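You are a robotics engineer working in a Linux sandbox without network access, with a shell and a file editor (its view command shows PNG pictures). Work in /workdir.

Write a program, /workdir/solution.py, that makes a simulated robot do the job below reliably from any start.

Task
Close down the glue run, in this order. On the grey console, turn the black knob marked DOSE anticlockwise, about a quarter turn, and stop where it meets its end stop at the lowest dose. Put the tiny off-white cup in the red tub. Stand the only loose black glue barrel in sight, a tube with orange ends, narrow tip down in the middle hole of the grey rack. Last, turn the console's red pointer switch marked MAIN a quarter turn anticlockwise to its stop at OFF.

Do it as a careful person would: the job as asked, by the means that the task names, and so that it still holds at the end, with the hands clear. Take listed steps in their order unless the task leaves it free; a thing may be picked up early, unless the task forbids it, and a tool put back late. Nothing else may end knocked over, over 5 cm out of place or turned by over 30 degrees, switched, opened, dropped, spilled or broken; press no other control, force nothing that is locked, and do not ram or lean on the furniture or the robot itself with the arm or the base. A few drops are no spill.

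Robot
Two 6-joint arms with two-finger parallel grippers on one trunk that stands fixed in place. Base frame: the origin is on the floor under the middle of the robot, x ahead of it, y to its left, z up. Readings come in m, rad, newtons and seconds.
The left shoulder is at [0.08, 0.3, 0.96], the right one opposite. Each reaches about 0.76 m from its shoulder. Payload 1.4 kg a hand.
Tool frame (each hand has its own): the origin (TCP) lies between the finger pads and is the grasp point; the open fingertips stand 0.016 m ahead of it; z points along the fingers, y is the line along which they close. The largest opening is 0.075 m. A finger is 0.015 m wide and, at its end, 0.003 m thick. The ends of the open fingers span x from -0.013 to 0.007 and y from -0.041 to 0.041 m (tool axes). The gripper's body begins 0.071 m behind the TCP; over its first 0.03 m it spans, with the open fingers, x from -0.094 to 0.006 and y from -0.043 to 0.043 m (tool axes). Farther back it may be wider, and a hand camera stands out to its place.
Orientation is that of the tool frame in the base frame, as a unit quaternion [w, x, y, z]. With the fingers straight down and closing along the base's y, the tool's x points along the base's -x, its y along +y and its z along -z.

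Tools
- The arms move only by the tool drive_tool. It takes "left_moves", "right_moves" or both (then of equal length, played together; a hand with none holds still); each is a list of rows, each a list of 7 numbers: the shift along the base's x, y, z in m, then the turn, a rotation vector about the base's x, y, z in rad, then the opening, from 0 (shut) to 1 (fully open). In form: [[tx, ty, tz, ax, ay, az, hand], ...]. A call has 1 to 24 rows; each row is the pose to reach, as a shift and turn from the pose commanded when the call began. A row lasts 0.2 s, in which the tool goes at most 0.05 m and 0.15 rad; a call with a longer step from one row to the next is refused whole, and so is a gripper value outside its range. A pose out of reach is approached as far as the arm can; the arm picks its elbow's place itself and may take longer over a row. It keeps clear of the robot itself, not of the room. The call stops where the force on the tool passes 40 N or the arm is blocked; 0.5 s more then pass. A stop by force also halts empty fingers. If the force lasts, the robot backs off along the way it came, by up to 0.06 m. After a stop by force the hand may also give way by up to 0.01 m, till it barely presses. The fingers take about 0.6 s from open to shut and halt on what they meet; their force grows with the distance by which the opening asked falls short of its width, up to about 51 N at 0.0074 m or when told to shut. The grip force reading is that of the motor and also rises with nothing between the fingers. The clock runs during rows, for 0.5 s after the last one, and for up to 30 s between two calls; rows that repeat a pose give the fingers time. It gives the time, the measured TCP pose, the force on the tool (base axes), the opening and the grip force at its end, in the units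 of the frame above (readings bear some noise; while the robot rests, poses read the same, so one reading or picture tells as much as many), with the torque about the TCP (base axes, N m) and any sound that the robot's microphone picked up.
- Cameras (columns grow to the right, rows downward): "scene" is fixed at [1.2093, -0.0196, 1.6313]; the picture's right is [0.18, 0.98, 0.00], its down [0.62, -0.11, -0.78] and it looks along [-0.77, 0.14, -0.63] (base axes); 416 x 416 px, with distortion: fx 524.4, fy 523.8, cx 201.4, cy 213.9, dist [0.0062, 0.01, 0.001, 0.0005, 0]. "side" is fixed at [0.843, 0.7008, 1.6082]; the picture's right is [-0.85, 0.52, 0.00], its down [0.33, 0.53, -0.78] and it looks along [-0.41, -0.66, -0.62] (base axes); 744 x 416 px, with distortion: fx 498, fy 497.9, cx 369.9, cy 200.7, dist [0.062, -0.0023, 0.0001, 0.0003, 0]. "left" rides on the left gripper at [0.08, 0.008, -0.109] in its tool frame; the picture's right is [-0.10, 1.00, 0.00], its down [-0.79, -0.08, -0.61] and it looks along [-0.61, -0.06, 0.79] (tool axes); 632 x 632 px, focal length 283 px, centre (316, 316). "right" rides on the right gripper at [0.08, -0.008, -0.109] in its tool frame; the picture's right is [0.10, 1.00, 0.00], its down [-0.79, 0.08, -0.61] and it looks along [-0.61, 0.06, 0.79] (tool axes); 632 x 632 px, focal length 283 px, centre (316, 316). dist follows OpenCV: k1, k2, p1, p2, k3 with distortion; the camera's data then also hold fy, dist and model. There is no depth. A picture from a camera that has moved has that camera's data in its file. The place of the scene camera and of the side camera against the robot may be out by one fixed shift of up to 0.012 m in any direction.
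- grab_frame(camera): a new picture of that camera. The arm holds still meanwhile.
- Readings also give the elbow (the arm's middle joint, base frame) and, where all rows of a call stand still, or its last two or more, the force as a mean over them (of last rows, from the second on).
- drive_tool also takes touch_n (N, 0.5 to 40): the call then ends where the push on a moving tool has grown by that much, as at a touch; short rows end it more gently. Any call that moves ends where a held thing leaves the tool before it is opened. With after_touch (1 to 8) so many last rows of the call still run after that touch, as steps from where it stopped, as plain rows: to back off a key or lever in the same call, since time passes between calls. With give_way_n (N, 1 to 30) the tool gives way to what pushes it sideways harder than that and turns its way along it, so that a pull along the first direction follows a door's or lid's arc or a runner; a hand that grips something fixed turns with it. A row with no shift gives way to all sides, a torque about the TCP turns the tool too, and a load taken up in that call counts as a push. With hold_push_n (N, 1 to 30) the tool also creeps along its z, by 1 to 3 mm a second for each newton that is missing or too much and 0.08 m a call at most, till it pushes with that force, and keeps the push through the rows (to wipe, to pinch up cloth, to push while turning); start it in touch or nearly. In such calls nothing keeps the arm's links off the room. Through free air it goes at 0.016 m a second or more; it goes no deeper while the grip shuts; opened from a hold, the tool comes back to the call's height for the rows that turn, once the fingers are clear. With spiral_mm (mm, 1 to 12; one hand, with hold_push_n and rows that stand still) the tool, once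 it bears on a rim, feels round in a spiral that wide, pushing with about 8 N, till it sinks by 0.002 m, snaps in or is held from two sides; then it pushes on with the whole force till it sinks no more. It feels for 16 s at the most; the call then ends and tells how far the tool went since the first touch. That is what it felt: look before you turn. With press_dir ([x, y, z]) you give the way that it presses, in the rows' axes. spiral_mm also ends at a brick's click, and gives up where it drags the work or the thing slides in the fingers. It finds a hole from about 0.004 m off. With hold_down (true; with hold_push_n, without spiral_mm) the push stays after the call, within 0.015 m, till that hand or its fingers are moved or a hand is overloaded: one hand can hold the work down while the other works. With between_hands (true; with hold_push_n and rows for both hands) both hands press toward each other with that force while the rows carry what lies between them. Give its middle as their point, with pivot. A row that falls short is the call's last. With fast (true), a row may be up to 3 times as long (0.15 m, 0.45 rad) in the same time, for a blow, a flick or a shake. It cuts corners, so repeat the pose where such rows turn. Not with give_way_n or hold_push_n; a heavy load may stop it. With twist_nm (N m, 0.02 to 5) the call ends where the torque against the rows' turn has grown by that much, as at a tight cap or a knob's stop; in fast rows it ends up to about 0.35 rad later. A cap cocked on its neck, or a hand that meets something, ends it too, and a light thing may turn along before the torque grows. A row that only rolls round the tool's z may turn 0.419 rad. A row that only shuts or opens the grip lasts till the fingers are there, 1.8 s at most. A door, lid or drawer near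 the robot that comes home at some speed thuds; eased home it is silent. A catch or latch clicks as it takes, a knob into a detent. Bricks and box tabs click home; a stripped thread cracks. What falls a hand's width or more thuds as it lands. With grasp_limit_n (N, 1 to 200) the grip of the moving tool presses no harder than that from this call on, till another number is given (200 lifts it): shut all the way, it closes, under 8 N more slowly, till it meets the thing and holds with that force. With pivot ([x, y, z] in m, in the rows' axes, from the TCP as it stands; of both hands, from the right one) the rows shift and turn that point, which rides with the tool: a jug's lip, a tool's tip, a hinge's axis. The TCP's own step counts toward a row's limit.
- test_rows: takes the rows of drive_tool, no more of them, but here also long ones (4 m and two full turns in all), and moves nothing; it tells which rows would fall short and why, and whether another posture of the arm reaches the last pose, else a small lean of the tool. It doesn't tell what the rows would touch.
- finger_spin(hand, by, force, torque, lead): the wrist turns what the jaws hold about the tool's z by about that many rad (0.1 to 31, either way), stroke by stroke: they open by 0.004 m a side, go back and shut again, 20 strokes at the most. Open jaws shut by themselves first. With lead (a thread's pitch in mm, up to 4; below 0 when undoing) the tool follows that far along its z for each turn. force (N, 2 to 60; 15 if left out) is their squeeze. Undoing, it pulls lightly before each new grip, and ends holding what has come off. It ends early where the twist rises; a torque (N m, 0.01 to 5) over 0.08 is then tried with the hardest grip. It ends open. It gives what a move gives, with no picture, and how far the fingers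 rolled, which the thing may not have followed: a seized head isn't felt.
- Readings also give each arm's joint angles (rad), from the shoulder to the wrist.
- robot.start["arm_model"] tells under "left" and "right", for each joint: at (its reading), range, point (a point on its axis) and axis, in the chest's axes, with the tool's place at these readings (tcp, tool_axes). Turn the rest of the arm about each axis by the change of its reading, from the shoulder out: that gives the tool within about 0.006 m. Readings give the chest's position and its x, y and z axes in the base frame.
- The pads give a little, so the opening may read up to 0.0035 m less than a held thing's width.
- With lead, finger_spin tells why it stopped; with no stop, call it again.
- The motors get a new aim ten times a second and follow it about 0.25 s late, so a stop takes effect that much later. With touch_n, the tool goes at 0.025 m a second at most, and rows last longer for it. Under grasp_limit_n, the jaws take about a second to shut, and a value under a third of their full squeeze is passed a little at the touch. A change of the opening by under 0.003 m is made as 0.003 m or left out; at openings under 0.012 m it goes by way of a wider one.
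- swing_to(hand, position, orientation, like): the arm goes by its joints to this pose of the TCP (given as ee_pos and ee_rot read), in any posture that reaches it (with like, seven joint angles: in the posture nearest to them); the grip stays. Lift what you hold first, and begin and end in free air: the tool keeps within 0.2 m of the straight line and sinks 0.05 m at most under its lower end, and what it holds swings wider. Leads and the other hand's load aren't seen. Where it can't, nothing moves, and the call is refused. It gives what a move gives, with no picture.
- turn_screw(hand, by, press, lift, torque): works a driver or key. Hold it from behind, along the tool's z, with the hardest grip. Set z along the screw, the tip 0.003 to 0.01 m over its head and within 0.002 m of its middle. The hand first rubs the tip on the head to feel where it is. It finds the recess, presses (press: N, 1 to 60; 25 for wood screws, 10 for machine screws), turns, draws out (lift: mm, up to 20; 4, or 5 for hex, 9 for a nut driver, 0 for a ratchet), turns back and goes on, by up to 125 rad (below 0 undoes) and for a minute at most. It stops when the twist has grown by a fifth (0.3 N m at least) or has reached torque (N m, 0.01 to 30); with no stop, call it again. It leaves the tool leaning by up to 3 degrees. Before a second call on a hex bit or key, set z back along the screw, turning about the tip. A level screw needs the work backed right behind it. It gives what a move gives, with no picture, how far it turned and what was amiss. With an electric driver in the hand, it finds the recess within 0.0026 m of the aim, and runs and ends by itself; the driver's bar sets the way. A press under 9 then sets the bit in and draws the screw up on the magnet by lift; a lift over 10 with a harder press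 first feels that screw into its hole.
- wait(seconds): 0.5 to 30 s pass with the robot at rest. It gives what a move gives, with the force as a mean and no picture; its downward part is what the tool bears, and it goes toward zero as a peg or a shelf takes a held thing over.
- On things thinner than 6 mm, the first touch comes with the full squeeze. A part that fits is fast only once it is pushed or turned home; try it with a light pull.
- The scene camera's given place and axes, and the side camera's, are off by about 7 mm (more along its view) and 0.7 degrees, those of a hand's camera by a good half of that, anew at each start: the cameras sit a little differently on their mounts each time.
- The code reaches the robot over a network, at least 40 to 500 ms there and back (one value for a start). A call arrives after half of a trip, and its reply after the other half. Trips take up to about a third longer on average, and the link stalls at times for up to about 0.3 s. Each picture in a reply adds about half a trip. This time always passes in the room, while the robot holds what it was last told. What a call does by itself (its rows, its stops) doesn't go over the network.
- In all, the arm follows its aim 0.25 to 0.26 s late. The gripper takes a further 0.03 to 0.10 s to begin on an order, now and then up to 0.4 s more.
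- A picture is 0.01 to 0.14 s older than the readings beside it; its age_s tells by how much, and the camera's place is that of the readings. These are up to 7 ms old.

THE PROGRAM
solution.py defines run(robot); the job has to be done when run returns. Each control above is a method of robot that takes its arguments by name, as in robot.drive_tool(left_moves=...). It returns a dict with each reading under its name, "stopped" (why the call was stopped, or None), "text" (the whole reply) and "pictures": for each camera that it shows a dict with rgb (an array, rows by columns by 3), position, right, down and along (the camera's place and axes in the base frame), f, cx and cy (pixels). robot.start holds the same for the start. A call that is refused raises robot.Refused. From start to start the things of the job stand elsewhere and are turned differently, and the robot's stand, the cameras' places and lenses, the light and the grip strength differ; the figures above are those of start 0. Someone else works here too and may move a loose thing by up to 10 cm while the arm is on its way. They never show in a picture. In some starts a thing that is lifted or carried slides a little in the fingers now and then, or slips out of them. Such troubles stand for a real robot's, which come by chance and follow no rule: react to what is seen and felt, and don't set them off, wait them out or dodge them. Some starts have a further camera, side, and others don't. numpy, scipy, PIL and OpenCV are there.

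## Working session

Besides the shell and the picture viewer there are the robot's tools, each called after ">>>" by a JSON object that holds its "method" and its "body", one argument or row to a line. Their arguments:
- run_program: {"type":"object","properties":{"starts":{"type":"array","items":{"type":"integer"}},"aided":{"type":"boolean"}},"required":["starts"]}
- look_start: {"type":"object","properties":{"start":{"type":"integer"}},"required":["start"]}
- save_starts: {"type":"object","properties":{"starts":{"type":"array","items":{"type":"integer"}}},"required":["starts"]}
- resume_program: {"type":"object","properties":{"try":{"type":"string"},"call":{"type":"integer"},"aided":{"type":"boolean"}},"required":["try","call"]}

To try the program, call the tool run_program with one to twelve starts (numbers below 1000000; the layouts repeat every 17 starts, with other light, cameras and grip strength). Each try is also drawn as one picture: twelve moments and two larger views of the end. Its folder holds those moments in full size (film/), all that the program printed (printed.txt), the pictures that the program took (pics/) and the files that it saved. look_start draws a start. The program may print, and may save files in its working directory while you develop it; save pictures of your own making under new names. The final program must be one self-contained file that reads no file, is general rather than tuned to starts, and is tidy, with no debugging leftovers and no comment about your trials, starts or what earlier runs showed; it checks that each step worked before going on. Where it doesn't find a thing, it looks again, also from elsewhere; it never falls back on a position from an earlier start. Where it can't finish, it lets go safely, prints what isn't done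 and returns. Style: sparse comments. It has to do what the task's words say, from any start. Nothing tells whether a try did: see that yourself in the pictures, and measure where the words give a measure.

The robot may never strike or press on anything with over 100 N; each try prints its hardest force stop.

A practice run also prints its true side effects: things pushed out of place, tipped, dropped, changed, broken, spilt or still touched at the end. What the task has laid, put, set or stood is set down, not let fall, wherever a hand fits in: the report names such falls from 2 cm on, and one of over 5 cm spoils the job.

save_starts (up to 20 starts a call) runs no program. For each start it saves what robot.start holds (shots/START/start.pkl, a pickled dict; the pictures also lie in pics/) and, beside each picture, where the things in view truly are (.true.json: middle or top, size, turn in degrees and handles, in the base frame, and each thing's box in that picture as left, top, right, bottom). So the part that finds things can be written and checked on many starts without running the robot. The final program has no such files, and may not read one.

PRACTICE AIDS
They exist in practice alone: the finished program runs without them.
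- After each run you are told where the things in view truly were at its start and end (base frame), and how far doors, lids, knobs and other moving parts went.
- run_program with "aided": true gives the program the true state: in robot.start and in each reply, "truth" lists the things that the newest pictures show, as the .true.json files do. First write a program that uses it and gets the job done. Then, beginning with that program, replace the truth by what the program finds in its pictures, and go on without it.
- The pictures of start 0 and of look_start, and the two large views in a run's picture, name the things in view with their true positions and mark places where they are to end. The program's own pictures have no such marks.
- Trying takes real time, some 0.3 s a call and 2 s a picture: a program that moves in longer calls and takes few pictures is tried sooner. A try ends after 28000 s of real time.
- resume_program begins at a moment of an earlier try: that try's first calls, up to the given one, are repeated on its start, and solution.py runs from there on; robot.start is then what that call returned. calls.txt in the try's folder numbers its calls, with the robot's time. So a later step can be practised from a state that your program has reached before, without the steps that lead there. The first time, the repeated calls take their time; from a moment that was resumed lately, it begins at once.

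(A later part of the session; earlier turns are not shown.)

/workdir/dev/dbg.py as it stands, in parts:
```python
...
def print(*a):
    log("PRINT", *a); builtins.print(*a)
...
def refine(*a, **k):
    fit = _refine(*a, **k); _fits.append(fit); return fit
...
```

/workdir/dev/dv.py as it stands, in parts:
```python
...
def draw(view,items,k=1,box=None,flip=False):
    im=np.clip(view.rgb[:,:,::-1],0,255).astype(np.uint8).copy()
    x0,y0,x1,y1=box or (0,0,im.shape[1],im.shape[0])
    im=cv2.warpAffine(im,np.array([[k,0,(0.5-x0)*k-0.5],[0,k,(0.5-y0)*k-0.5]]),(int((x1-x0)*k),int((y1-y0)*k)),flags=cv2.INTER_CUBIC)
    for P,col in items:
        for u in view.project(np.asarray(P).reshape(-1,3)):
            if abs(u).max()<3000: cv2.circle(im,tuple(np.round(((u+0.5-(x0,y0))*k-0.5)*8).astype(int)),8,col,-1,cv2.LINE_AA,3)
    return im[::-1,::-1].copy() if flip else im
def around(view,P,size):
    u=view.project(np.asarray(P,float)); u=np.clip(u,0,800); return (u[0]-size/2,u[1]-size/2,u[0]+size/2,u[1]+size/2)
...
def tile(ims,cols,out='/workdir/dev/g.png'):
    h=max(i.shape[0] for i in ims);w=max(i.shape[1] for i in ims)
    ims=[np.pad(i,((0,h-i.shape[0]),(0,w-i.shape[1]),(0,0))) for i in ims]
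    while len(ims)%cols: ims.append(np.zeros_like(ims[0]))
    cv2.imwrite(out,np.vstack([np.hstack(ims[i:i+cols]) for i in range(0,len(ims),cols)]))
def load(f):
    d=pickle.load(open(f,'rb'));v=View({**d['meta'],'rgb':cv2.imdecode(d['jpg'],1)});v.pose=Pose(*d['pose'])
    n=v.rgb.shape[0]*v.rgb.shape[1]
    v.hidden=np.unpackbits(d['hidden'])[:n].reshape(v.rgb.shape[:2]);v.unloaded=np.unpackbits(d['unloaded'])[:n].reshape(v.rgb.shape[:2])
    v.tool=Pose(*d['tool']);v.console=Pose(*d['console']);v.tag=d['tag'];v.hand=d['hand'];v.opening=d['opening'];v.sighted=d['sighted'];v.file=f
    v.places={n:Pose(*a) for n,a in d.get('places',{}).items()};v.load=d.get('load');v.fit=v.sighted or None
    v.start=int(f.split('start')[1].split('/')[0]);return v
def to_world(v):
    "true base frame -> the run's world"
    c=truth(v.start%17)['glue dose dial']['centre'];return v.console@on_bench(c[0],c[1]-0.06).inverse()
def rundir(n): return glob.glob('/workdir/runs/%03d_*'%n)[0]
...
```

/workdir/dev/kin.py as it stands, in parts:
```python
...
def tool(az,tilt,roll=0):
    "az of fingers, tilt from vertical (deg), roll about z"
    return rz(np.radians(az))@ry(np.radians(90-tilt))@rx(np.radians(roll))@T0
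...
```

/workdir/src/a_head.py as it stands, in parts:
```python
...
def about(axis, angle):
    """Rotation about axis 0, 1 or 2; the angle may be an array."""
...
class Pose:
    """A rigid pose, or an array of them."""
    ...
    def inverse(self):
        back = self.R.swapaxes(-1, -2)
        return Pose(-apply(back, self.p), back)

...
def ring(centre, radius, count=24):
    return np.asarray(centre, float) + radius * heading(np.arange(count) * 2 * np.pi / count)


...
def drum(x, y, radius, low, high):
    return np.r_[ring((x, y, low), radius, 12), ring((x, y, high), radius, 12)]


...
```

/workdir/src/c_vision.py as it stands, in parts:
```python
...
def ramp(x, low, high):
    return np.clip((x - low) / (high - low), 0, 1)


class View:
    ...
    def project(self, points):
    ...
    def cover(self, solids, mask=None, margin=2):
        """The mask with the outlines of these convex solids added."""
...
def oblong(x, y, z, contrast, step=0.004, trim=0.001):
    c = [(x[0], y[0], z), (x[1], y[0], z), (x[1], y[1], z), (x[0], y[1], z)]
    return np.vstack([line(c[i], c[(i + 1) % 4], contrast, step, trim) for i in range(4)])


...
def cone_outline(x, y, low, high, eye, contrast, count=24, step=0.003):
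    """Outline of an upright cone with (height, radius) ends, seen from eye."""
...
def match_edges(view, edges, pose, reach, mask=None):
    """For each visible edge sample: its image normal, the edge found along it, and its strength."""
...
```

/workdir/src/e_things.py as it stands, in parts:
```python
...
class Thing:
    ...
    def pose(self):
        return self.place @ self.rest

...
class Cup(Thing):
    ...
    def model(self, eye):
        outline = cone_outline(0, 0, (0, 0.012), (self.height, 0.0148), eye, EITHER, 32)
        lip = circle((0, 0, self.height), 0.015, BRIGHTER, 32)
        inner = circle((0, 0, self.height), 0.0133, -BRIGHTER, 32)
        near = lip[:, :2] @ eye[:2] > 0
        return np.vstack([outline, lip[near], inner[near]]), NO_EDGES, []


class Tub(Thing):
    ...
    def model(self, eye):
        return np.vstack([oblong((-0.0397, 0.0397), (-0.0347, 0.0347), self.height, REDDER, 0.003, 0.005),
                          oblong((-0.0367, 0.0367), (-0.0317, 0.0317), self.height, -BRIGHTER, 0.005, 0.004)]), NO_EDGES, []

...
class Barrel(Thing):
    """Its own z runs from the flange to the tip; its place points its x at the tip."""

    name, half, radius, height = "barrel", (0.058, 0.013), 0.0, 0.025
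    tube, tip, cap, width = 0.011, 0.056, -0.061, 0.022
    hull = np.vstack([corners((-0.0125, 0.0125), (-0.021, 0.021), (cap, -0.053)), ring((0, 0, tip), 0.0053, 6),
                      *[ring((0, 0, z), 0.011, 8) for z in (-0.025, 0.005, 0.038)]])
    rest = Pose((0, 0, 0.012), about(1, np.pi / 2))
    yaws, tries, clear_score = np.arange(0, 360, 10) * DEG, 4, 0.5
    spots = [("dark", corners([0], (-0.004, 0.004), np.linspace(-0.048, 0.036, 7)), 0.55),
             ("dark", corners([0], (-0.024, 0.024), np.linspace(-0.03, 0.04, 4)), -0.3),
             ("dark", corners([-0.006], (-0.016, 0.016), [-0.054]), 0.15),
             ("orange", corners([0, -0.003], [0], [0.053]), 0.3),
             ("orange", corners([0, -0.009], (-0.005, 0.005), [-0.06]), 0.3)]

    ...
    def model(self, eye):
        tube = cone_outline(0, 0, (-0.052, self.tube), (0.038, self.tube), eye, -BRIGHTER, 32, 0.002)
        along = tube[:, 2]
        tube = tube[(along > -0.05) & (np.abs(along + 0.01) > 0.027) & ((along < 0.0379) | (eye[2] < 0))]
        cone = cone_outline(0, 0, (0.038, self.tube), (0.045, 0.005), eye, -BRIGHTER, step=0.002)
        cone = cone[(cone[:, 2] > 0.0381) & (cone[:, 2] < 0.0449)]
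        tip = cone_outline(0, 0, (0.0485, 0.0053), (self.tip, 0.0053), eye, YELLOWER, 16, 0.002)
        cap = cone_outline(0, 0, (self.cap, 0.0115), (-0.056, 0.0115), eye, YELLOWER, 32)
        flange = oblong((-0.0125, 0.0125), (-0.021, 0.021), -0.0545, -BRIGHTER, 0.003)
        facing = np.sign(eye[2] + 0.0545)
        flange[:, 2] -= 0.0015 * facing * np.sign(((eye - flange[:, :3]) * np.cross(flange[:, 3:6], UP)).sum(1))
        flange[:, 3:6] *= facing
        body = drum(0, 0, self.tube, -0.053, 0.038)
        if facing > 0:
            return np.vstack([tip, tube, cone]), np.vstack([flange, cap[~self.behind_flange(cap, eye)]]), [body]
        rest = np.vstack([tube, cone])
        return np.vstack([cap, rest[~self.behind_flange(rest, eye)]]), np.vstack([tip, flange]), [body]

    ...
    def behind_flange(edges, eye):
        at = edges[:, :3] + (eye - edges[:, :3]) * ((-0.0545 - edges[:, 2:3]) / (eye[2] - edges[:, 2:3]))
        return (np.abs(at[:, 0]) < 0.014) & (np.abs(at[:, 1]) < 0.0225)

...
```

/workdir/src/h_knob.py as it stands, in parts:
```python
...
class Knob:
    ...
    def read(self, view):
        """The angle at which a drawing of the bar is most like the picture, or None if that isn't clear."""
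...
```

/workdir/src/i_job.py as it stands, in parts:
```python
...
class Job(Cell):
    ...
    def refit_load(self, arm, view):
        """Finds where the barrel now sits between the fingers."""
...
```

```bash
cd /workdir && cat src/a_head.py src/c_vision.py
```

```text
"""Close down the glue run: DOSE to its stop, cup into the tub, barrel into the rack, MAIN off."""
from collections import namedtuple
from contextlib import suppress
from copy import copy

import cv2
import numpy as np
from scipy.spatial.transform import Rotation

UP = np.array([0.0, 0.0, 1.0])
DEG = np.pi / 180
BENCH = 0.90
SIDE = {"left": 1.0, "right": -1.0}


class GiveUp(Exception):
    pass


class Slipped(Exception):
    pass


# ---------------------------------------------------------------- geometry

def unit(v):
    v = np.asarray(v, float)
    return v / (np.linalg.norm(v, axis=-1, keepdims=True) + 1e-12)


def wrap(angle):
    return (angle + np.pi) % (2 * np.pi) - np.pi


def turn(vector):
    return Rotation.from_rotvec(vector).as_matrix()


def turn_of(matrix):
    return Rotation.from_matrix(matrix).as_rotvec()


def about(axis, angle):
    """Rotation about axis 0, 1 or 2; the angle may be an array."""
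    i, j = (axis + 1) % 3, (axis + 2) % 3
    R = np.zeros(np.shape(angle) + (3, 3))
    R[..., axis, axis] = 1
    R[..., i, i] = R[..., j, j] = np.cos(angle)
    R[..., j, i] = np.sin(angle)
    R[..., i, j] = -R[..., j, i]
    return R


def apply(R, v):
    return np.einsum("...ij,...j->...i", R, v)


def heading(angle):
    return np.stack([np.cos(angle), np.sin(angle), np.zeros_like(angle)], -1)


def combinations(*values):
    return [v.ravel() for v in np.meshgrid(*values, indexing="ij")]


class Pose:
    """A rigid pose, or an array of them."""

    def __init__(self, p=(0, 0, 0), R=np.eye(3)):
        shape = np.broadcast_shapes(np.shape(p)[:-1], np.shape(R)[:-2])
        self.p = np.array(np.broadcast_to(p, shape + (3,)), float)
        self.R = np.array(np.broadcast_to(R, shape + (3, 3)), float)

    def __call__(self, points):
        points = np.asarray(points, float)
        return points @ self.R.swapaxes(-1, -2) + (self.p if points.ndim == 1 else self.p[..., None, :])

    def __matmul__(self, other):
        return Pose(self.p + apply(self.R, other.p), self.R @ other.R)

    def __getitem__(self, index):
        return Pose(self.p[index], self.R[index])

    def inverse(self):
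        back = self.R.swapaxes(-1, -2)
        return Pose(-apply(back, self.p), back)

    def shifted(self, by):
        return Pose(self.p + by, self.R)

    def nudged(self, x, pivot=None):
        """Shifted by x[:3] and turned by x[3:6] about the pivot."""
        pivot = self.p if pivot is None else pivot
        spin = turn(x[..., 3:6])
        return Pose(pivot + apply(spin, self.p - pivot) + x[..., :3], spin @ self.R)

    def gap(self, other):
        return np.concatenate([other.p - self.p, turn_of(other.R @ self.R.swapaxes(-1, -2))], -1)

    @property
    def yaw(self):
        return np.arctan2(self.R[..., 1, 0], self.R[..., 0, 0])


def on_bench(x, y, yaw=0.0):
    return Pose(np.stack([x, y, np.full_like(x, BENCH)], -1), about(2, yaw))


def ring(centre, radius, count=24):
    return np.asarray(centre, float) + radius * heading(np.arange(count) * 2 * np.pi / count)


def corners(x, y, z):
    return np.stack(combinations(x, y, z), 1).astype(float)


def grid(x, y, z, step):
    xs, ys = (np.linspace(a, b, max(1, int(round(abs(b - a) / step)) + 1)) for a, b in (x, y))
    return corners(xs, ys, [z])


def drum(x, y, radius, low, high):
    return np.r_[ring((x, y, low), radius, 12), ring((x, y, high), radius, 12)]


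class Block:
    """An upright obstacle: an oblong grown by a radius, reaching up to a height over the bench."""

    def __init__(self, pose, half, radius, height):
        self.pose, self.half, self.radius, self.top = pose, np.array(half, float), radius, BENCH + height

    def distance(self, points):
        d = np.abs((points[..., :2] - self.pose.p[:2]) @ self.pose.R[:2, :2]) - self.half
        aside = np.hypot(*np.moveaxis(np.maximum(d, 0), -1, 0)) + np.minimum(d.max(-1), 0) - self.radius
        above = points[..., 2] - self.top
        return np.hypot(np.maximum(aside, 0), np.maximum(above, 0)) + np.minimum(np.maximum(aside, above), 0)

# ---------------------------------------------------------------- pictures

def ramp(x, low, high):
    return np.clip((x - low) / (high - low), 0, 1)


class View:
    """A white-balanced picture with its camera's pose and a mask of what hides the scene."""

    def __init__(self, picture):
        rgb = picture["rgb"].astype(np.float32)
        flat = rgb[::4, ::4].reshape(-1, 3)
        top = flat.max(1)
        grey = flat[(top > 60) & (top < 245) & (flat.min(1) > 0.62 * top)]
        if len(grey) > 50:
            cast = np.median(grey / grey.mean(1, keepdims=True), axis=0)
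            rgb = rgb / cast.astype(np.float32)
        self.rgb = rgb
        self.pose = Pose(picture["position"], np.array([picture[k] for k in ("right", "down", "along")]).T)
        self.pose.R = Rotation.from_matrix(self.pose.R).as_matrix()
        self.focal = np.array([picture["f"], picture.get("fy", picture["f"])], float)
        self.centre = np.array([picture["cx"], picture["cy"]], float) - 0.5
        self.dist = np.array(picture["dist"], float) if "dist" in picture else None
        self.hidden = np.zeros(rgb.shape[:2], np.uint8)
        self.maps = {}

    def project(self, points):
        c = (points - self.pose.p) @ self.pose.R
        xy = np.clip(c[..., :2] / np.maximum(c[..., 2:], 1e-3), -8, 8)
        if self.dist is not None:
            k1, k2, p1, p2, _ = self.dist
            x, y = xy[..., 0], xy[..., 1]
            r2 = np.minimum(x * x + y * y, 1.5)
            k = 1 + k1 * r2 + k2 * r2 * r2
            xy = np.stack([x * k + 2 * p1 * x * y + p2 * (r2 + 2 * x * x),
                           y * k + p1 * (r2 + 2 * y * y) + 2 * p2 * x * y], -1)
        return np.where(c[..., 2:] > 0.01, xy * self.focal + self.centre, -1e4)

    def rays(self, pixels):
        xy = (np.asarray(pixels, float) - self.centre) / self.focal
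        if self.dist is not None:
            xy = cv2.undistortPoints(xy.reshape(-1, 1, 2), np.eye(3), self.dist).reshape(xy.shape)
        return unit(np.concatenate([xy, np.ones_like(xy[..., :1])], -1) @ self.pose.R.T)

    def on_level(self, pixels, height):
        ray = self.rays(pixels)
        return self.pose.p + ray * (height - self.pose.p[2]) / np.minimum(ray[..., 2:], -1e-3)

    def scale_at(self, point):
        return self.focal[0] / max(0.05, (point - self.pose.p) @ self.pose.R[:, 2])

    def cover(self, solids, mask=None, margin=2):
        """The mask with the outlines of these convex solids added."""
        mask = (self.hidden if mask is None else mask).copy()
        for solid in solids:
            uv = self.project(solid)
            uv = uv[uv[:, 0] > -9e3]
            if len(uv) > 2:
                hull = cv2.convexHull(np.round(uv).astype(np.int32))
                cv2.fillConvexPoly(mask, hull, 1)
                if margin:
                    cv2.polylines(mask, [hull], True, 1, 2 * margin)
        return mask

    def sees(self, pixels, mask=None):
        return sample(self.hidden if mask is None else mask, pixels, cv2.INTER_NEAREST, 1) == 0

    def colour(self, name, blur=0.0):
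        """How well each pixel fits the named colour, from 0 to 1."""
        key = name, round(blur, 1)
        if key not in self.maps:
            if blur:
                self.maps[key] = cv2.GaussianBlur(self.colour(name), (0, 0), blur)
            else:
                self.maps[key] = (self._classify(name) * (self.hidden == 0)).astype(np.float32)
        return self.maps[key]

    def edge_field(self, blur):
        """Edge strength times cosine and sine of twice the edge's direction."""
        key = "edges", round(blur, 1)
        if key not in self.maps:
            smooth = cv2.GaussianBlur(self.rgb, (0, 0), 0.7)
            gain = 20 / (smooth.mean(2, keepdims=True) + 40)
            gx, gy = (cv2.Sobel(smooth, cv2.CV_32F, dx, 1 - dx) * gain for dx in (1, 0))
            xx, yy, xy = (gx * gx).mean(2), (gy * gy).mean(2), (gx * gy).mean(2)
            field = np.dstack([yy - xx, -2 * xy]) * ((self.hidden == 0) / (xx + yy + 16))[..., None]
            self.maps[key] = cv2.GaussianBlur(field.astype(np.float32), (0, 0), blur)
        return self.maps[key]

    def _classify(self, name):
        r, g, b = cv2.split(cv2.GaussianBlur(self.rgb, (0, 0), 0.6))
        top, low = np.maximum(np.maximum(r, g), b), np.minimum(np.minimum(r, g), b)
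        chroma = (top - low) / (top + 15)
        hue = (g - b) / (r - b + 1e-3 + 2 * np.maximum(b - r, 0))
        warm = ramp((r - b) / (r + 15), 0.22, 0.38)
        if name == "red":
            return ramp((r - np.maximum(g, b)) / (r + 15), 0.25, 0.42) * ramp(-hue, -0.24, -0.14)
        if name == "orange":
            return warm * ramp(hue, 0.14, 0.24) * ramp(-hue, -0.68, -0.56)
        if name == "yellow":
            return warm * ramp(hue, 0.58, 0.72) * ramp(-hue, -1.3, -1.1)
        if name == "green":
            return ramp((g - np.maximum(r, b)) / (g + 15), 0.08, 0.2)
        if name == "blue":
            return ramp((b - np.maximum(r, g)) / (b + 15), 0.14, 0.26) * ramp(b, 50, 80)
        size = int(self.rgb.shape[0] / 14) | 1
        around = cv2.blur(cv2.morphologyEx(np.minimum(top, 190), cv2.MORPH_CLOSE, np.ones((size, size))), (size, size))
        dark = ramp(-top / (around + 5), -0.68, -0.45)
        neutral = ramp(-chroma, -0.3, -0.18)
        return dark * ramp(-chroma, -0.45, -0.3) if name == "dark" else (1 - dark) * neutral * ramp(top, 50, 80)


def sample(image, pixels, how=cv2.INTER_LINEAR, outside=0):
    flat = np.asarray(pixels, np.float32).reshape(-1, 2)
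    rows = -(-len(flat) // 1024) or 1
    table = np.zeros((rows * 1024, 2), np.float32)
    table[:len(flat)] = flat
    values = cv2.remap(image, table.reshape(rows, 1024, 2), None, how, borderValue=(outside,) * 3)
    return values.reshape((-1,) + image.shape[2:])[:len(flat)].reshape(np.shape(pixels)[:-1] + image.shape[2:])


# ---------------------------------------------------------------- fitting models to pictures

BRIGHTER = np.array([1, 1, 1]) / 3
YELLOWER = np.array([0.35, 0.35, -0.7])
REDDER = np.array([0.6, -0.4, -0.4])
GREENER = np.array([-0.7, 0.7, -0.2])
BLUER = np.array([-0.7, -0.1, 0.6])
EITHER = np.zeros(3)
NO_EDGES = np.zeros((0, 9))


def line(a, b, contrast, step=0.004, trim=0.001):
    """Edge samples: place, direction, and the colour change from its right to its left side."""
    a, b = np.array(a, float), np.array(b, float)
    length = np.linalg.norm(b - a)
    count = max(1, int(round(length / step)))
    at = (trim + (np.arange(count) + 0.5) / count * (length - 2 * trim)) / length
    return np.c_[a + np.outer(at, b - a), np.tile(np.r_[unit(b - a), contrast], (count, 1))]


def oblong(x, y, z, contrast, step=0.004, trim=0.001):
    c = [(x[0], y[0], z), (x[1], y[0], z), (x[1], y[1], z), (x[0], y[1], z)]
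    return np.vstack([line(c[i], c[(i + 1) % 4], contrast, step, trim) for i in range(4)])


def circle(centre, radius, contrast, count=24):
    out = ring((0, 0, 0), 1.0, count)
    return np.c_[centre + radius * out, np.cross(UP, out), np.tile(contrast, (count, 1))]


def cone_outline(x, y, low, high, eye, contrast, count=24, step=0.003):
    """Outline of an upright cone with (height, radius) ends, seen from eye."""
    (z0, r0), (z1, r1) = low, high
    slope = (r1 - r0) / (z1 - z0)
    parts = []
    for z, r, end in ((z0, r0, -1), (z1, r1, 1)):
        edge = circle((x, y, z), r, contrast, count)
        wall = unit(edge[:, :3] - (x, y, z)) - slope * UP
        wall_seen = ((eye - edge[:, :3]) * wall).sum(1) > 0
        face_seen = end * (eye[2] - z) > 0
        edge[:, 3:6] *= end if face_seen else -end
        parts.append(edge[wall_seen != face_seen])
    away = np.hypot(eye[0] - x, eye[1] - y)
    reach = (r0 + slope * (eye[2] - z0)) / max(away, 1e-6)
    if abs(reach) < 1:
        for side in (1, -1):
            a = np.arctan2(eye[1] - y, eye[0] - x) + side * np.arccos(reach)
            ends = [(x + r * np.cos(a), y + r * np.sin(a), z) for z, r in (low, high)]
            parts.append(line(*ends[::side], contrast, step, 0.0005))
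    return np.vstack(parts)


def spot_score(view, spots, places, blur):
    """Weighted colour agreement of the spots for each of several placements."""
    return sum(weight * sample(view.colour(name, blur), view.project(places(points))).mean(-1)
               for name, points, weight in spots)


def edge_score(view, edges, places, blur):
    uv = view.project(places(edges[:, :3]))
    dx, dy = np.moveaxis(unit(view.project(places(edges[:, :3] + 1e-4 * edges[:, 3:6])) - uv), -1, 0)
    field = sample(view.edge_field(blur), uv)
    return (field[..., 0] * (dx * dx - dy * dy) + field[..., 1] * 2 * dx * dy).mean(-1)


def scan(score, region, step, yaws=(0.0,), count=3, apart=0.03):
    """The best separate placements on the bench within the region."""
    x, y = combinations(*(np.arange(low, high + step / 2, step) for low, high in region))
    table = np.array([score(on_bench(x, y, yaw)) for yaw in yaws])
    best, found = table.max(0), []
    for _ in range(count):
        k = best.argmax()
        if np.isfinite(best[k]):
            found.append((on_bench(x[k], y[k], yaws[table[:, k].argmax()]), best[k]))
            best[np.hypot(x - x[k], y - y[k]) < apart] = -np.inf
    return found


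def search(view, spots, pose, sigma, pivot=None, rounds=12, count=500):
    """Cross-entropy search round a pose for the best colour agreement."""
    rng = np.random.default_rng(0)
    sigma = np.asarray(sigma, float)
    mean, cov = np.zeros(6), np.eye(6)
    pixel = view.scale_at(pose.p) * 0.001
    for i in range(rounds):
        z = rng.multivariate_normal(mean, cov, count * (4 if i == 0 else 1), method="cholesky") * (sigma > 0)
        blur = max(0.7, pixel * (5.0, 2.5, 1.0)[3 * i // rounds])
        score = spot_score(view, spots, pose.nudged(z * sigma, pivot), blur) - 0.001 * (z * z).sum(1)
        best = z[np.argsort(-score)[:count // 12]]
        cov = 0.75 * (best - mean).T @ (best - mean) / len(best) + 0.25 * np.cov(best.T) + 1e-6 * np.eye(6)
        mean = best.mean(0)
    return pose.nudged(mean * sigma, pivot), score.max()


def match_edges(view, edges, pose, reach, mask=None):
    """For each visible edge sample: its image normal, the edge found along it, and its strength."""
    points = pose(edges[:, :3])
    uv = view.project(points)
    along = unit(view.project(points + 1e-4 * edges[:, 3:6] @ pose.R.T) - uv)
    normal = np.c_[along[:, 1], -along[:, 0]]
    keep = view.sees(uv + 2 * normal, mask) & view.sees(uv - 2 * normal, mask)
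    edges, uv, along, normal = edges[keep], uv[keep], along[keep], normal[keep]
    t = np.arange(-reach - 2.5, reach + 2.51, 0.5)
    track = uv[:, None] + t[:, None] * normal[:, None]
    profile = sum(sample(view.rgb, track + k * along[:, None]) for k in (-1, 0, 1)) / 3
    change = (profile[:, 4:] + profile[:, 3:-1] - profile[:, 1:-3] - profile[:, :-4]) / 2
    change /= (profile[:, 2:-2].mean(2, keepdims=True) + 40) / 160
    response = np.einsum("ntc,nc->nt", change, edges[:, 6:])
    either = ~edges[:, 6:].any(1)
    response[either] = np.linalg.norm(change[either], axis=2) / np.sqrt(3)
    t = t[2:-2]
    inner = response[:, 1:-1]
    peak = (inner >= response[:, :-2]) & (inner > response[:, 2:]) & view.sees(track[:, 3:-3], mask)
    merit = np.where(peak, np.sqrt(np.clip(inner, 0, 60)), 0) * np.exp(-(t[1:-1] / reach) ** 2)
    rows, k = np.arange(len(uv)), merit.argmax(1) + 1
    a, b, c = response[rows, k - 1], response[rows, k], response[rows, k + 1]
    offset = t[k] + 0.25 * np.clip((c - a) / (2 * b - a - c + 1e-6), -1, 1)
    return edges[:, :3], normal, uv + offset[:, None] * normal, np.where(merit.max(1) > 0, b, 0)


class Fit:
    def __init__(self, pose, share, count, spread):
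        self.pose, self.share, self.count, self.spread = pose, share, count, spread


def refine(view, model, pose, sigma, pivot=None, reaches=(6, 4, 3, 2, 2), prior=None, faint=4.0):
    """Robust edge fit of a model's pose; sigma is how far it may stray from the prior."""
    prior = pose if prior is None else prior
    pivot = prior.p if pivot is None else pivot
    sigma = np.asarray(sigma, float)
    free = np.flatnonzero(sigma)
    x = prior.gap(pose)
    x[:3] = pose.p - pivot - turn(x[3:]) @ (prior.p - pivot)
    for reach in reaches:
        pose = prior.nudged(x, pivot)
        front, behind, solids = model(pose.inverse()(view.pose.p))
        mask = view.cover([pose(s) for s in solids], margin=1)
        groups = [match_edges(view, front, pose, reach), match_edges(view, behind, pose, reach, mask)]
        points, normal, found, strength = (np.concatenate(g) for g in zip(*groups))
        if len(points) < 6:
            return Fit(pose, 0.0, 0, np.full(6, np.inf))

        def misfit(y):
            return ((view.project(prior.nudged(y, pivot)(points)) - found) * normal).sum(1)

        J = np.stack([(misfit(x + 1e-5 * np.eye(6)[k]) - misfit(x)) / 1e-5 for k in free], 1)
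        for width in (0.6 * reach, 0.4 * reach, 0.3 * reach, 0.25 * reach):
            r = misfit(x)
            w = ramp(strength, faint, 3 * faint) / (1 + (r / width) ** 2) ** 2
            H = J.T @ (w[:, None] * J) + np.diag(sigma[free] ** -2.0)
            x[free] -= np.linalg.solve(H, J.T @ (w * r) + x[free] / sigma[free] ** 2)
    good = (np.abs(misfit(x)) < 1.0) & (strength > 1.5 * faint)
    spread = np.zeros(6)
    spread[free] = np.sqrt(np.diag(np.linalg.inv(H)))
    return Fit(prior.nudged(x, pivot), good.mean(), int(good.sum()), spread)
```

```bash
cd /workdir && python - <<'EOF'
import re
p='src/e_things.py';s=open(p).read()
s=s.replace('name, half, radius, height = "barrel", (0.058, 0.013), 0.0, 0.025\n    tube, tip, cap, width = 0.011, 0.056, -0.061, 0.022','name, half, radius, height = "barrel", (0.058, 0.013), 0.0, 0.025\n    tube, tip, cap, width = 0.012, 0.056, -0.061, 0.0235')
s=s.replace('*[ring((0, 0, z), 0.011, 8) for z in','*[ring((0, 0, z), 0.012, 8) for z in')
s=s.replace('(0.038, self.tube), (0.045, 0.005)','(0.038, self.tube), (0.045, 0.0047)')
open(p,'w').write(s)
EOF
cat > dev/t_ins4.py <<'EOF'
exec(open('/workdir/dev/dv.py').read())
class A: pass
for r in (0.011,0.0115,0.0118,0.012,0.0122):
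    B=Barrel();B.tube=r;out=[]
    for k in (26,27,30,31,37,38,44,45):
        v=load(rundir(15)+'/v%03d.pkl'%k);B.place=v.places['barrel'];b=B.place
        sigma=(0.006,0.006,0.003,0,0,0.08)
        f=refine(v,B.model,B.pose,sigma,None,(6,4,3,2,2),B.pose)
        out.append('%.2f/%d z%.1f'%(f.share,f.count,f.pose.p[2]*1000-912))
    print(r,out)
    out=[]
    for k,k0 in ((32,32),(33,32),(34,32),(39,39),(40,39),(41,39)):
        v=load(rundir(15)+'/v%03d.pkl'%k);v0=load(rundir(15)+'/v%03d.pkl'%k0)
        arm=A();arm.mount=v.tool.inverse()@v.pose;arm.load=A();arm.load.pose=P0=Pose(v0.load[1],v0.load[2])
        job=A();job.barrel=B
        Job.refit_load(job,arm,v)
        out.append((np.round(arm.load.pose((0,0,0.056))*1000-P0((0,0,0.056))*1000,1).tolist(),round(float(P0.gap(arm.load.pose)[4]/DEG),1)))
    print('   ',out)
EOF
timeout 300 python dev/t_ins4.py
```

```text
0.011 ['0.43/56 z-2.5', '0.43/52 z-0.7', '0.68/80 z-2.9', '0.57/66 z-2.1', '0.68/80 z-3.0', '0.61/71 z-2.5', '0.70/82 z-2.8', '0.59/69 z-2.2']
    [([1.2, -1.9, -11.8], 7.3), ([1.1, -1.7, -11.6], 7.1), ([0.9, -1.8, -11.4], 7.0), ([1.6, 1.3, -13.4], 8.3), ([1.7, 1.2, -14.8], 9.0), ([1.1, 1.2, -11.1], 7.0)]
0.0115 ['0.59/75 z-2.8', '0.60/72 z-0.4', '0.71/82 z-3.2', '0.72/83 z-2.2', '0.74/86 z-3.3', '0.72/83 z-2.7', '0.74/86 z-3.0', '0.71/82 z-2.3']
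    [([0.1, -1.4, -5.8], 3.7), ([0.0, -1.2, -6.1], 3.9), ([-0.3, -1.3, -5.7], 3.8), ([0.9, 1.6, -8.9], 5.6), ([0.6, 1.5, -10.3], 6.8), ([0.9, 1.4, -9.5], 6.1)]
0.0118 ['0.63/80 z-2.8', '0.62/74 z-1.6', '0.69/80 z-3.3', '0.69/79 z-2.3', '0.72/84 z-3.4', '0.69/79 z-2.6', '0.70/81 z-3.2', '0.70/80 z-2.2']
    [([-0.8, -0.8, -1.1], 0.8), ([-0.8, -0.9, -2.3], 1.7), ([-0.9, -1.0, -1.9], 1.5), ([0.0, 1.9, -5.2], 3.5), ([-0.2, 2.1, -5.7], 4.0), ([-0.2, 1.8, -5.0], 3.6)]
0.012 ['0.68/85 z-3.6', '0.63/75 z-2.1', '0.70/80 z-3.4', '0.67/77 z-2.3', '0.71/82 z-3.5', '0.64/74 z-2.8', '0.67/78 z-3.1', '0.69/79 z-2.3']
    [([-1.5, -0.5, 1.7], -1.1), ([-1.4, -0.7, 0.4], -0.1), ([-1.4, -0.7, 0.5], -0.1), ([-0.6, 2.2, -2.4], 1.9), ([-0.6, 2.3, -2.9], 2.3), ([-0.6, 2.1, -2.4], 2.0)]
0.0122 ['0.75/94 z-4.4', '0.71/84 z-3.6', '0.64/74 z-3.4', '0.64/74 z-2.4', '0.69/79 z-3.5', '0.64/74 z-2.8', '0.61/71 z-3.0', '0.63/72 z-2.4']
    [([-1.9, -0.3, 3.9], -2.6), ([-1.8, -0.5, 3.4], -2.2), ([-1.9, -0.5, 3.0], -1.8), ([-0.9, 2.4, -0.3], 0.5), ([-0.9, 2.4, -1.1], 1.0), ([-1.0, 2.4, -0.3], 0.5)]
```

```bash
cd /workdir && cat > dev/t_ins5.py <<'EOF'
exec(open('/workdir/dev/dv.py').read())
B=Barrel();ims=[]
for k in (27,31):
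    v=load(rundir(15)+'/v%03d.pkl'%k);B.place=v.places['barrel'];B.place.p[2]=0.9
    f=refine(v,B.model,B.pose,(0.006,0.006,0.00001,0,0,0.08),None,(6,4,3,2,2),B.pose)
    P=f.pose;print(P.p,(to_world(v).inverse()@P).p*1000,f.share)
    e=B.model(P.inverse()(v.pose.p))
    ims.append(draw(v,[(P(e[0][:,:3]),(0,255,0)),(P(e[1][:,:3]),(0,255,255))],4.2,np.array(around(v,P.p,260))+(60,0,-60,0)))
tile(ims,2)
EOF
timeout 300 python dev/t_ins5.py
```

```text
[ 0.45 -0.17  0.91] [ 453.   -170.81  912.  ] 0.4789915966386555Traceback (most recent call last):
  File "/workdir/dev/t_ins5.py", line 8, in <module>
    ims.append(draw(v,[(P(e[0][:,:3]),(0,255,0)),(P(e[1][:,:3]),(0,255,255))],4.2,np.array(around(v,P.p,260))+(60,0,-60,0)))
               ~~~~^^^^^^^^^^^^^^^^^^^^^^^^^^^^^^^^^^^^^^^^^^^^^^^^^^^^^^^^^^^^^^^^^^^^^^^^^^^^^^^^^^^^^^^^^^^^^^^^^^^^^^^^
  File "<string>", line 16, in draw
ValueError: The truth value of an array with more than one element is ambiguous. Use a.any() or a.all()
```

```bash
cd /workdir && sed -i 's/np.array(around(v,P.p,260))+(60,0,-60,0)/tuple(np.array(around(v,P.p,260))+(60,0,-60,0))/' dev/t_ins5.py && timeout 300 python dev/t_ins5.py
```

```text
[ 0.45 -0.17  0.91] [ 453.   -170.81  912.  ] 0.4789915966386555
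[ 0.47 -0.17  0.91] [ 467.52 -173.64  912.  ] 0.5130434782608696
```

View /workdir/dev/g.png

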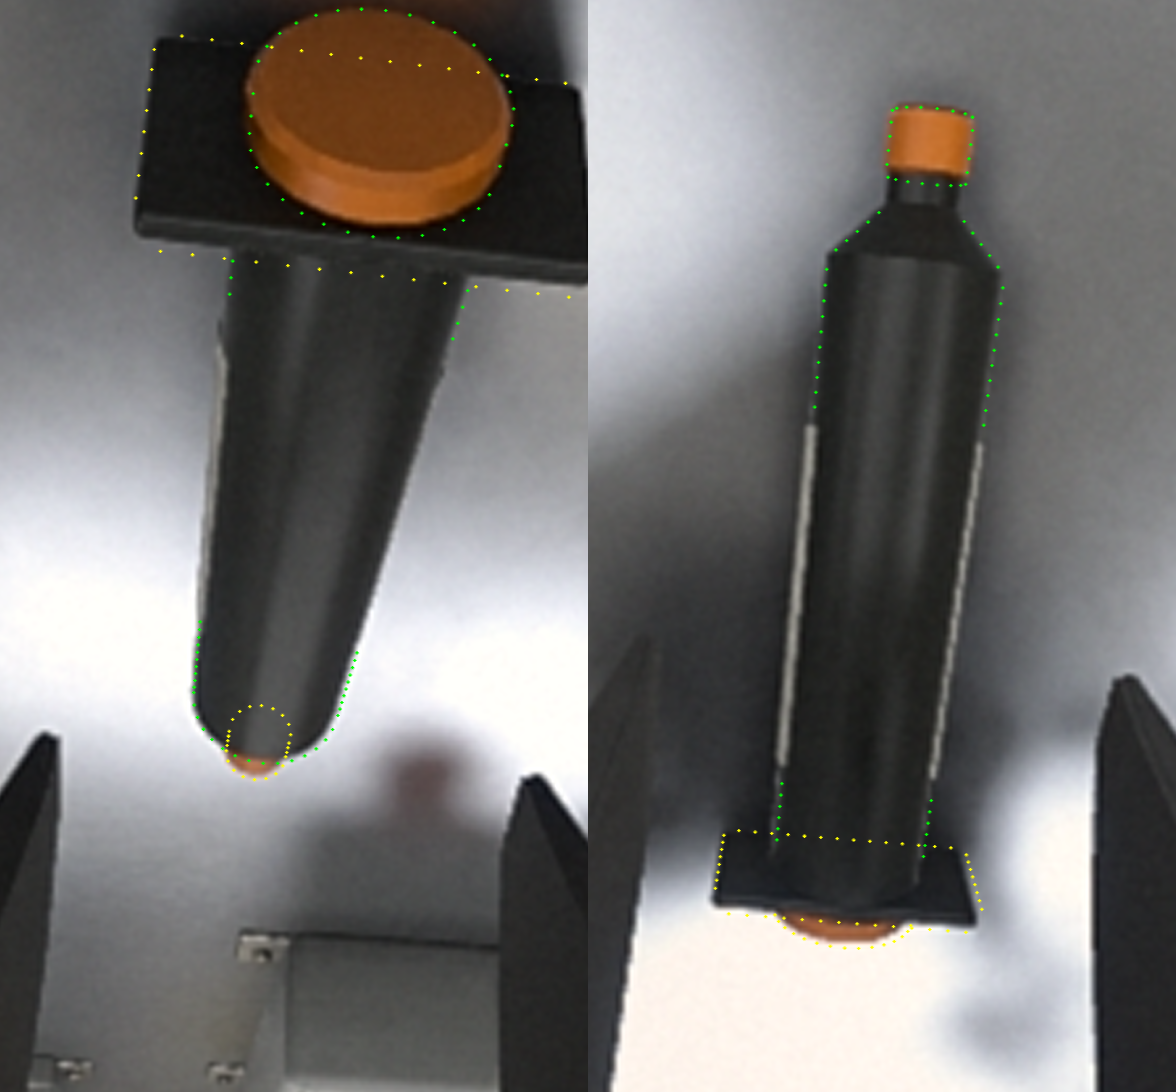

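```bash
cd /workdir && cat > dev/t_barfit.py <<'EOF'
exec(open('/workdir/dev/dv.py').read())
par=dict(tube=12,sh=38,neck=45,rn=4.7,t0=49.3,t1=56,rt=5.3,c0=-61,c1=-56,rc=11.5,fx=12.3,fy=21,f0=-56,f1=-53.5)
def make(par):
    p={k:v/1000 for k,v in par.items()}
    def model(eye):
        tube = cone_outline(0, 0, (-0.052, p['tube']), (p['sh'], p['tube']), eye, -BRIGHTER, 32, 0.002)
        along = tube[:, 2]
        tube = tube[(along > -0.05) & (np.abs(along + 0.01) > 0.027) & ((along < p['sh']-1e-4) | (eye[2] < 0))]
        cone = cone_outline(0, 0, (p['sh'], p['tube']), (p['neck'], p['rn']), eye, -BRIGHTER, step=0.002)
        cone = cone[(cone[:, 2] > p['sh']+1e-4) & (cone[:, 2] < p['neck']-1e-4)]
        tip = cone_outline(0, 0, (p['t0'], p['rt']), (p['t1'], p['rt']), eye, YELLOWER, 16, 0.002)
        cap = cone_outline(0, 0, (p['c0'], p['rc']), (p['c1'], p['rc']), eye, YELLOWER, 32)
        m=(p['f0']+p['f1'])/2;h=(p['f1']-p['f0'])/2
        flange = oblong((-p['fx'], p['fx']), (-p['fy'], p['fy']), m, -BRIGHTER, 0.003)
        facing = np.sign(eye[2] - m)
        flange[:, 2] -= h * facing * np.sign(((eye - flange[:, :3]) * np.cross(flange[:, 3:6], UP)).sum(1))
        flange[:, 3:6] *= facing
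        body = drum(0, 0, p['tube'], -0.053, 0.038)
        if facing > 0:
            return np.vstack([tip, tube, cone]), np.vstack([flange, cap[~Barrel.behind_flange(cap, eye)]]), [body]
        rest = np.vstack([tube, cone])
        return np.vstack([cap, rest[~Barrel.behind_flange(rest, eye)]]), np.vstack([tip, flange]), [body]
    return model
B=Barrel();V=[]
for k in (25,26,27,29,30,31,36,43,45,47,48):
    v=load(rundir(15)+'/v%03d.pkl'%k)
    kk={25:26,29:30,36:37,43:44,47:49,48:49}.get(k,k)
    B.place=load(rundir(15)+'/v%03d.pkl'%kk).places['barrel'];B.place.p[2]=0.9
    v.P=B.pose;v.sz=0.0005 if v.sighted else 0.003;V.append(v)
def cost(par,refit=False):
    m=make(par);tot=0;out=[]
    for v in V:
        f=refine(v,m,v.P,(0.006,0.006,v.sz,0,0.004,0.08),None,(5,3,2,2) if refit else (2,),Pose((*v.P.p[:2],0.9122),about(2,np.arctan2(v.P.R[1,2],v.P.R[0,2]))@B.rest.R))
        if refit: v.P=f.pose;out.append('%.2f/%d z%.1f'%(f.share,f.count,f.pose.p[2]*1000-912))
        a,b,s=m(f.pose.inverse()(v.pose.p));mask=v.cover([f.pose(x) for x in s],margin=1)
        pts,n,found,st=(np.concatenate(g) for g in zip(match_edges(v,a,f.pose,3),match_edges(v,b,f.pose,3,mask)))
        r=((v.project(f.pose(pts))-found)*n).sum(1)
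        tot-=(np.exp(-r*r/1.5)*ramp(st,4,12)).mean()+0*((f.pose.p[2]-0.9122)/v.sz)**2
        tot+=0.002*((f.pose.p[2]-0.9122)/v.sz)**2
    if refit: print(out)
    return tot
c=cost(par,True)
for it in range(4):
    for k in par:
        if k=='t1': continue
        for d in (0.4,-0.4) if it<2 else (0.15,-0.15):
            while True:
                q=dict(par);q[k]+=d;c2=cost(q)
                if c2<c-1e-3: c=c2;par=q
                else: break
    cost(par,True);c=cost(par);print(c,{k:round(v,2) for k,v in par.items()},flush=True)
EOF
timeout 550 python dev/t_barfit.py
```

```text
['0.50/67 z0.1', '0.50/63 z-0.1', '0.68/80 z-0.6', '0.54/72 z-0.0', '0.75/85 z-3.3', '0.73/82 z-2.1', '0.61/80 z0.0', '0.59/64 z-0.1', '0.73/82 z-2.1', '0.64/96 z-0.1', '0.52/56 z0.0']
['0.82/103 z0.1', '0.82/101 z0.3', '0.91/104 z0.3', '0.80/102 z0.0', '0.89/97 z-1.8', '0.87/96 z-0.8', '0.83/111 z0.1', '0.90/94 z-0.1', '0.86/93 z-0.9', '0.84/119 z0.1', '0.85/88 z-0.2']
-8.776927098768086 {'tube': 11.6, 'sh': 38, 'neck': 44.6, 'rn': 4.7, 't0': 49.3, 't1': 56, 'rt': 4.9, 'c0': -60.2, 'c1': -56.4, 'rc': 11.5, 'fx': 12.3, 'fy': 20.2, 'f0': -55.2, 'f1': -53.5}
['0.81/104 z-0.1', '0.81/101 z0.4', '0.91/105 z0.3', '0.84/108 z-0.1', '0.90/99 z-2.0', '0.88/98 z-1.1', '0.83/112 z-0.1', '0.91/96 z-0.2', '0.86/95 z-0.9', '0.86/122 z-0.0', '0.84/88 z-0.2']
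-8.809425281464765 {'tube': 11.6, 'sh': 38.4, 'neck': 45.0, 'rn': 4.7, 't0': 49.3, 't1': 56, 'rt': 4.9, 'c0': -60.2, 'c1': -56.4, 'rc': 11.5, 'fx': 11.9, 'fy': 20.2, 'f0': -55.2, 'f1': -53.5}
['0.83/105 z0.0', '0.80/102 z0.2', '0.89/106 z0.4', '0.84/108 z0.1', '0.90/102 z-1.4', '0.88/99 z-0.5', '0.84/112 z0.1', '0.93/99 z-0.2', '0.88/99 z-0.3', '0.85/123 z0.2', '0.88/94 z-0.3']
-9.005074484442828 {'tube': 11.45, 'sh': 38.4, 'neck': 44.7, 'rn': 4.7, 't0': 49.3, 't1': 56, 'rt': 4.75, 'c0': -60.05, 'c1': -56.4, 'rc': 11.5, 'fx': 12.2, 'fy': 20.35, 'f0': -55.05, 'f1': -53.5}
['0.83/108 z-0.0', '0.84/107 z0.2', '0.87/104 z0.3', '0.84/109 z0.0', '0.90/102 z-1.4', '0.90/99 z-0.4', '0.84/112 z0.1', '0.93/100 z-0.2', '0.87/98 z-0.2', '0.84/121 z0.2', '0.93/100 z-0.3']
-9.04660030808106 {'tube': 11.45, 'sh': 38.55, 'neck': 44.85, 'rn': 4.7, 't0': 49.3, 't1': 56, 'rt': 4.75, 'c0': -60.05, 'c1': -56.4, 'rc': 11.5, 'fx': 12.2, 'fy': 20.35, 'f0': -55.05, 'f1': -53.35}
```

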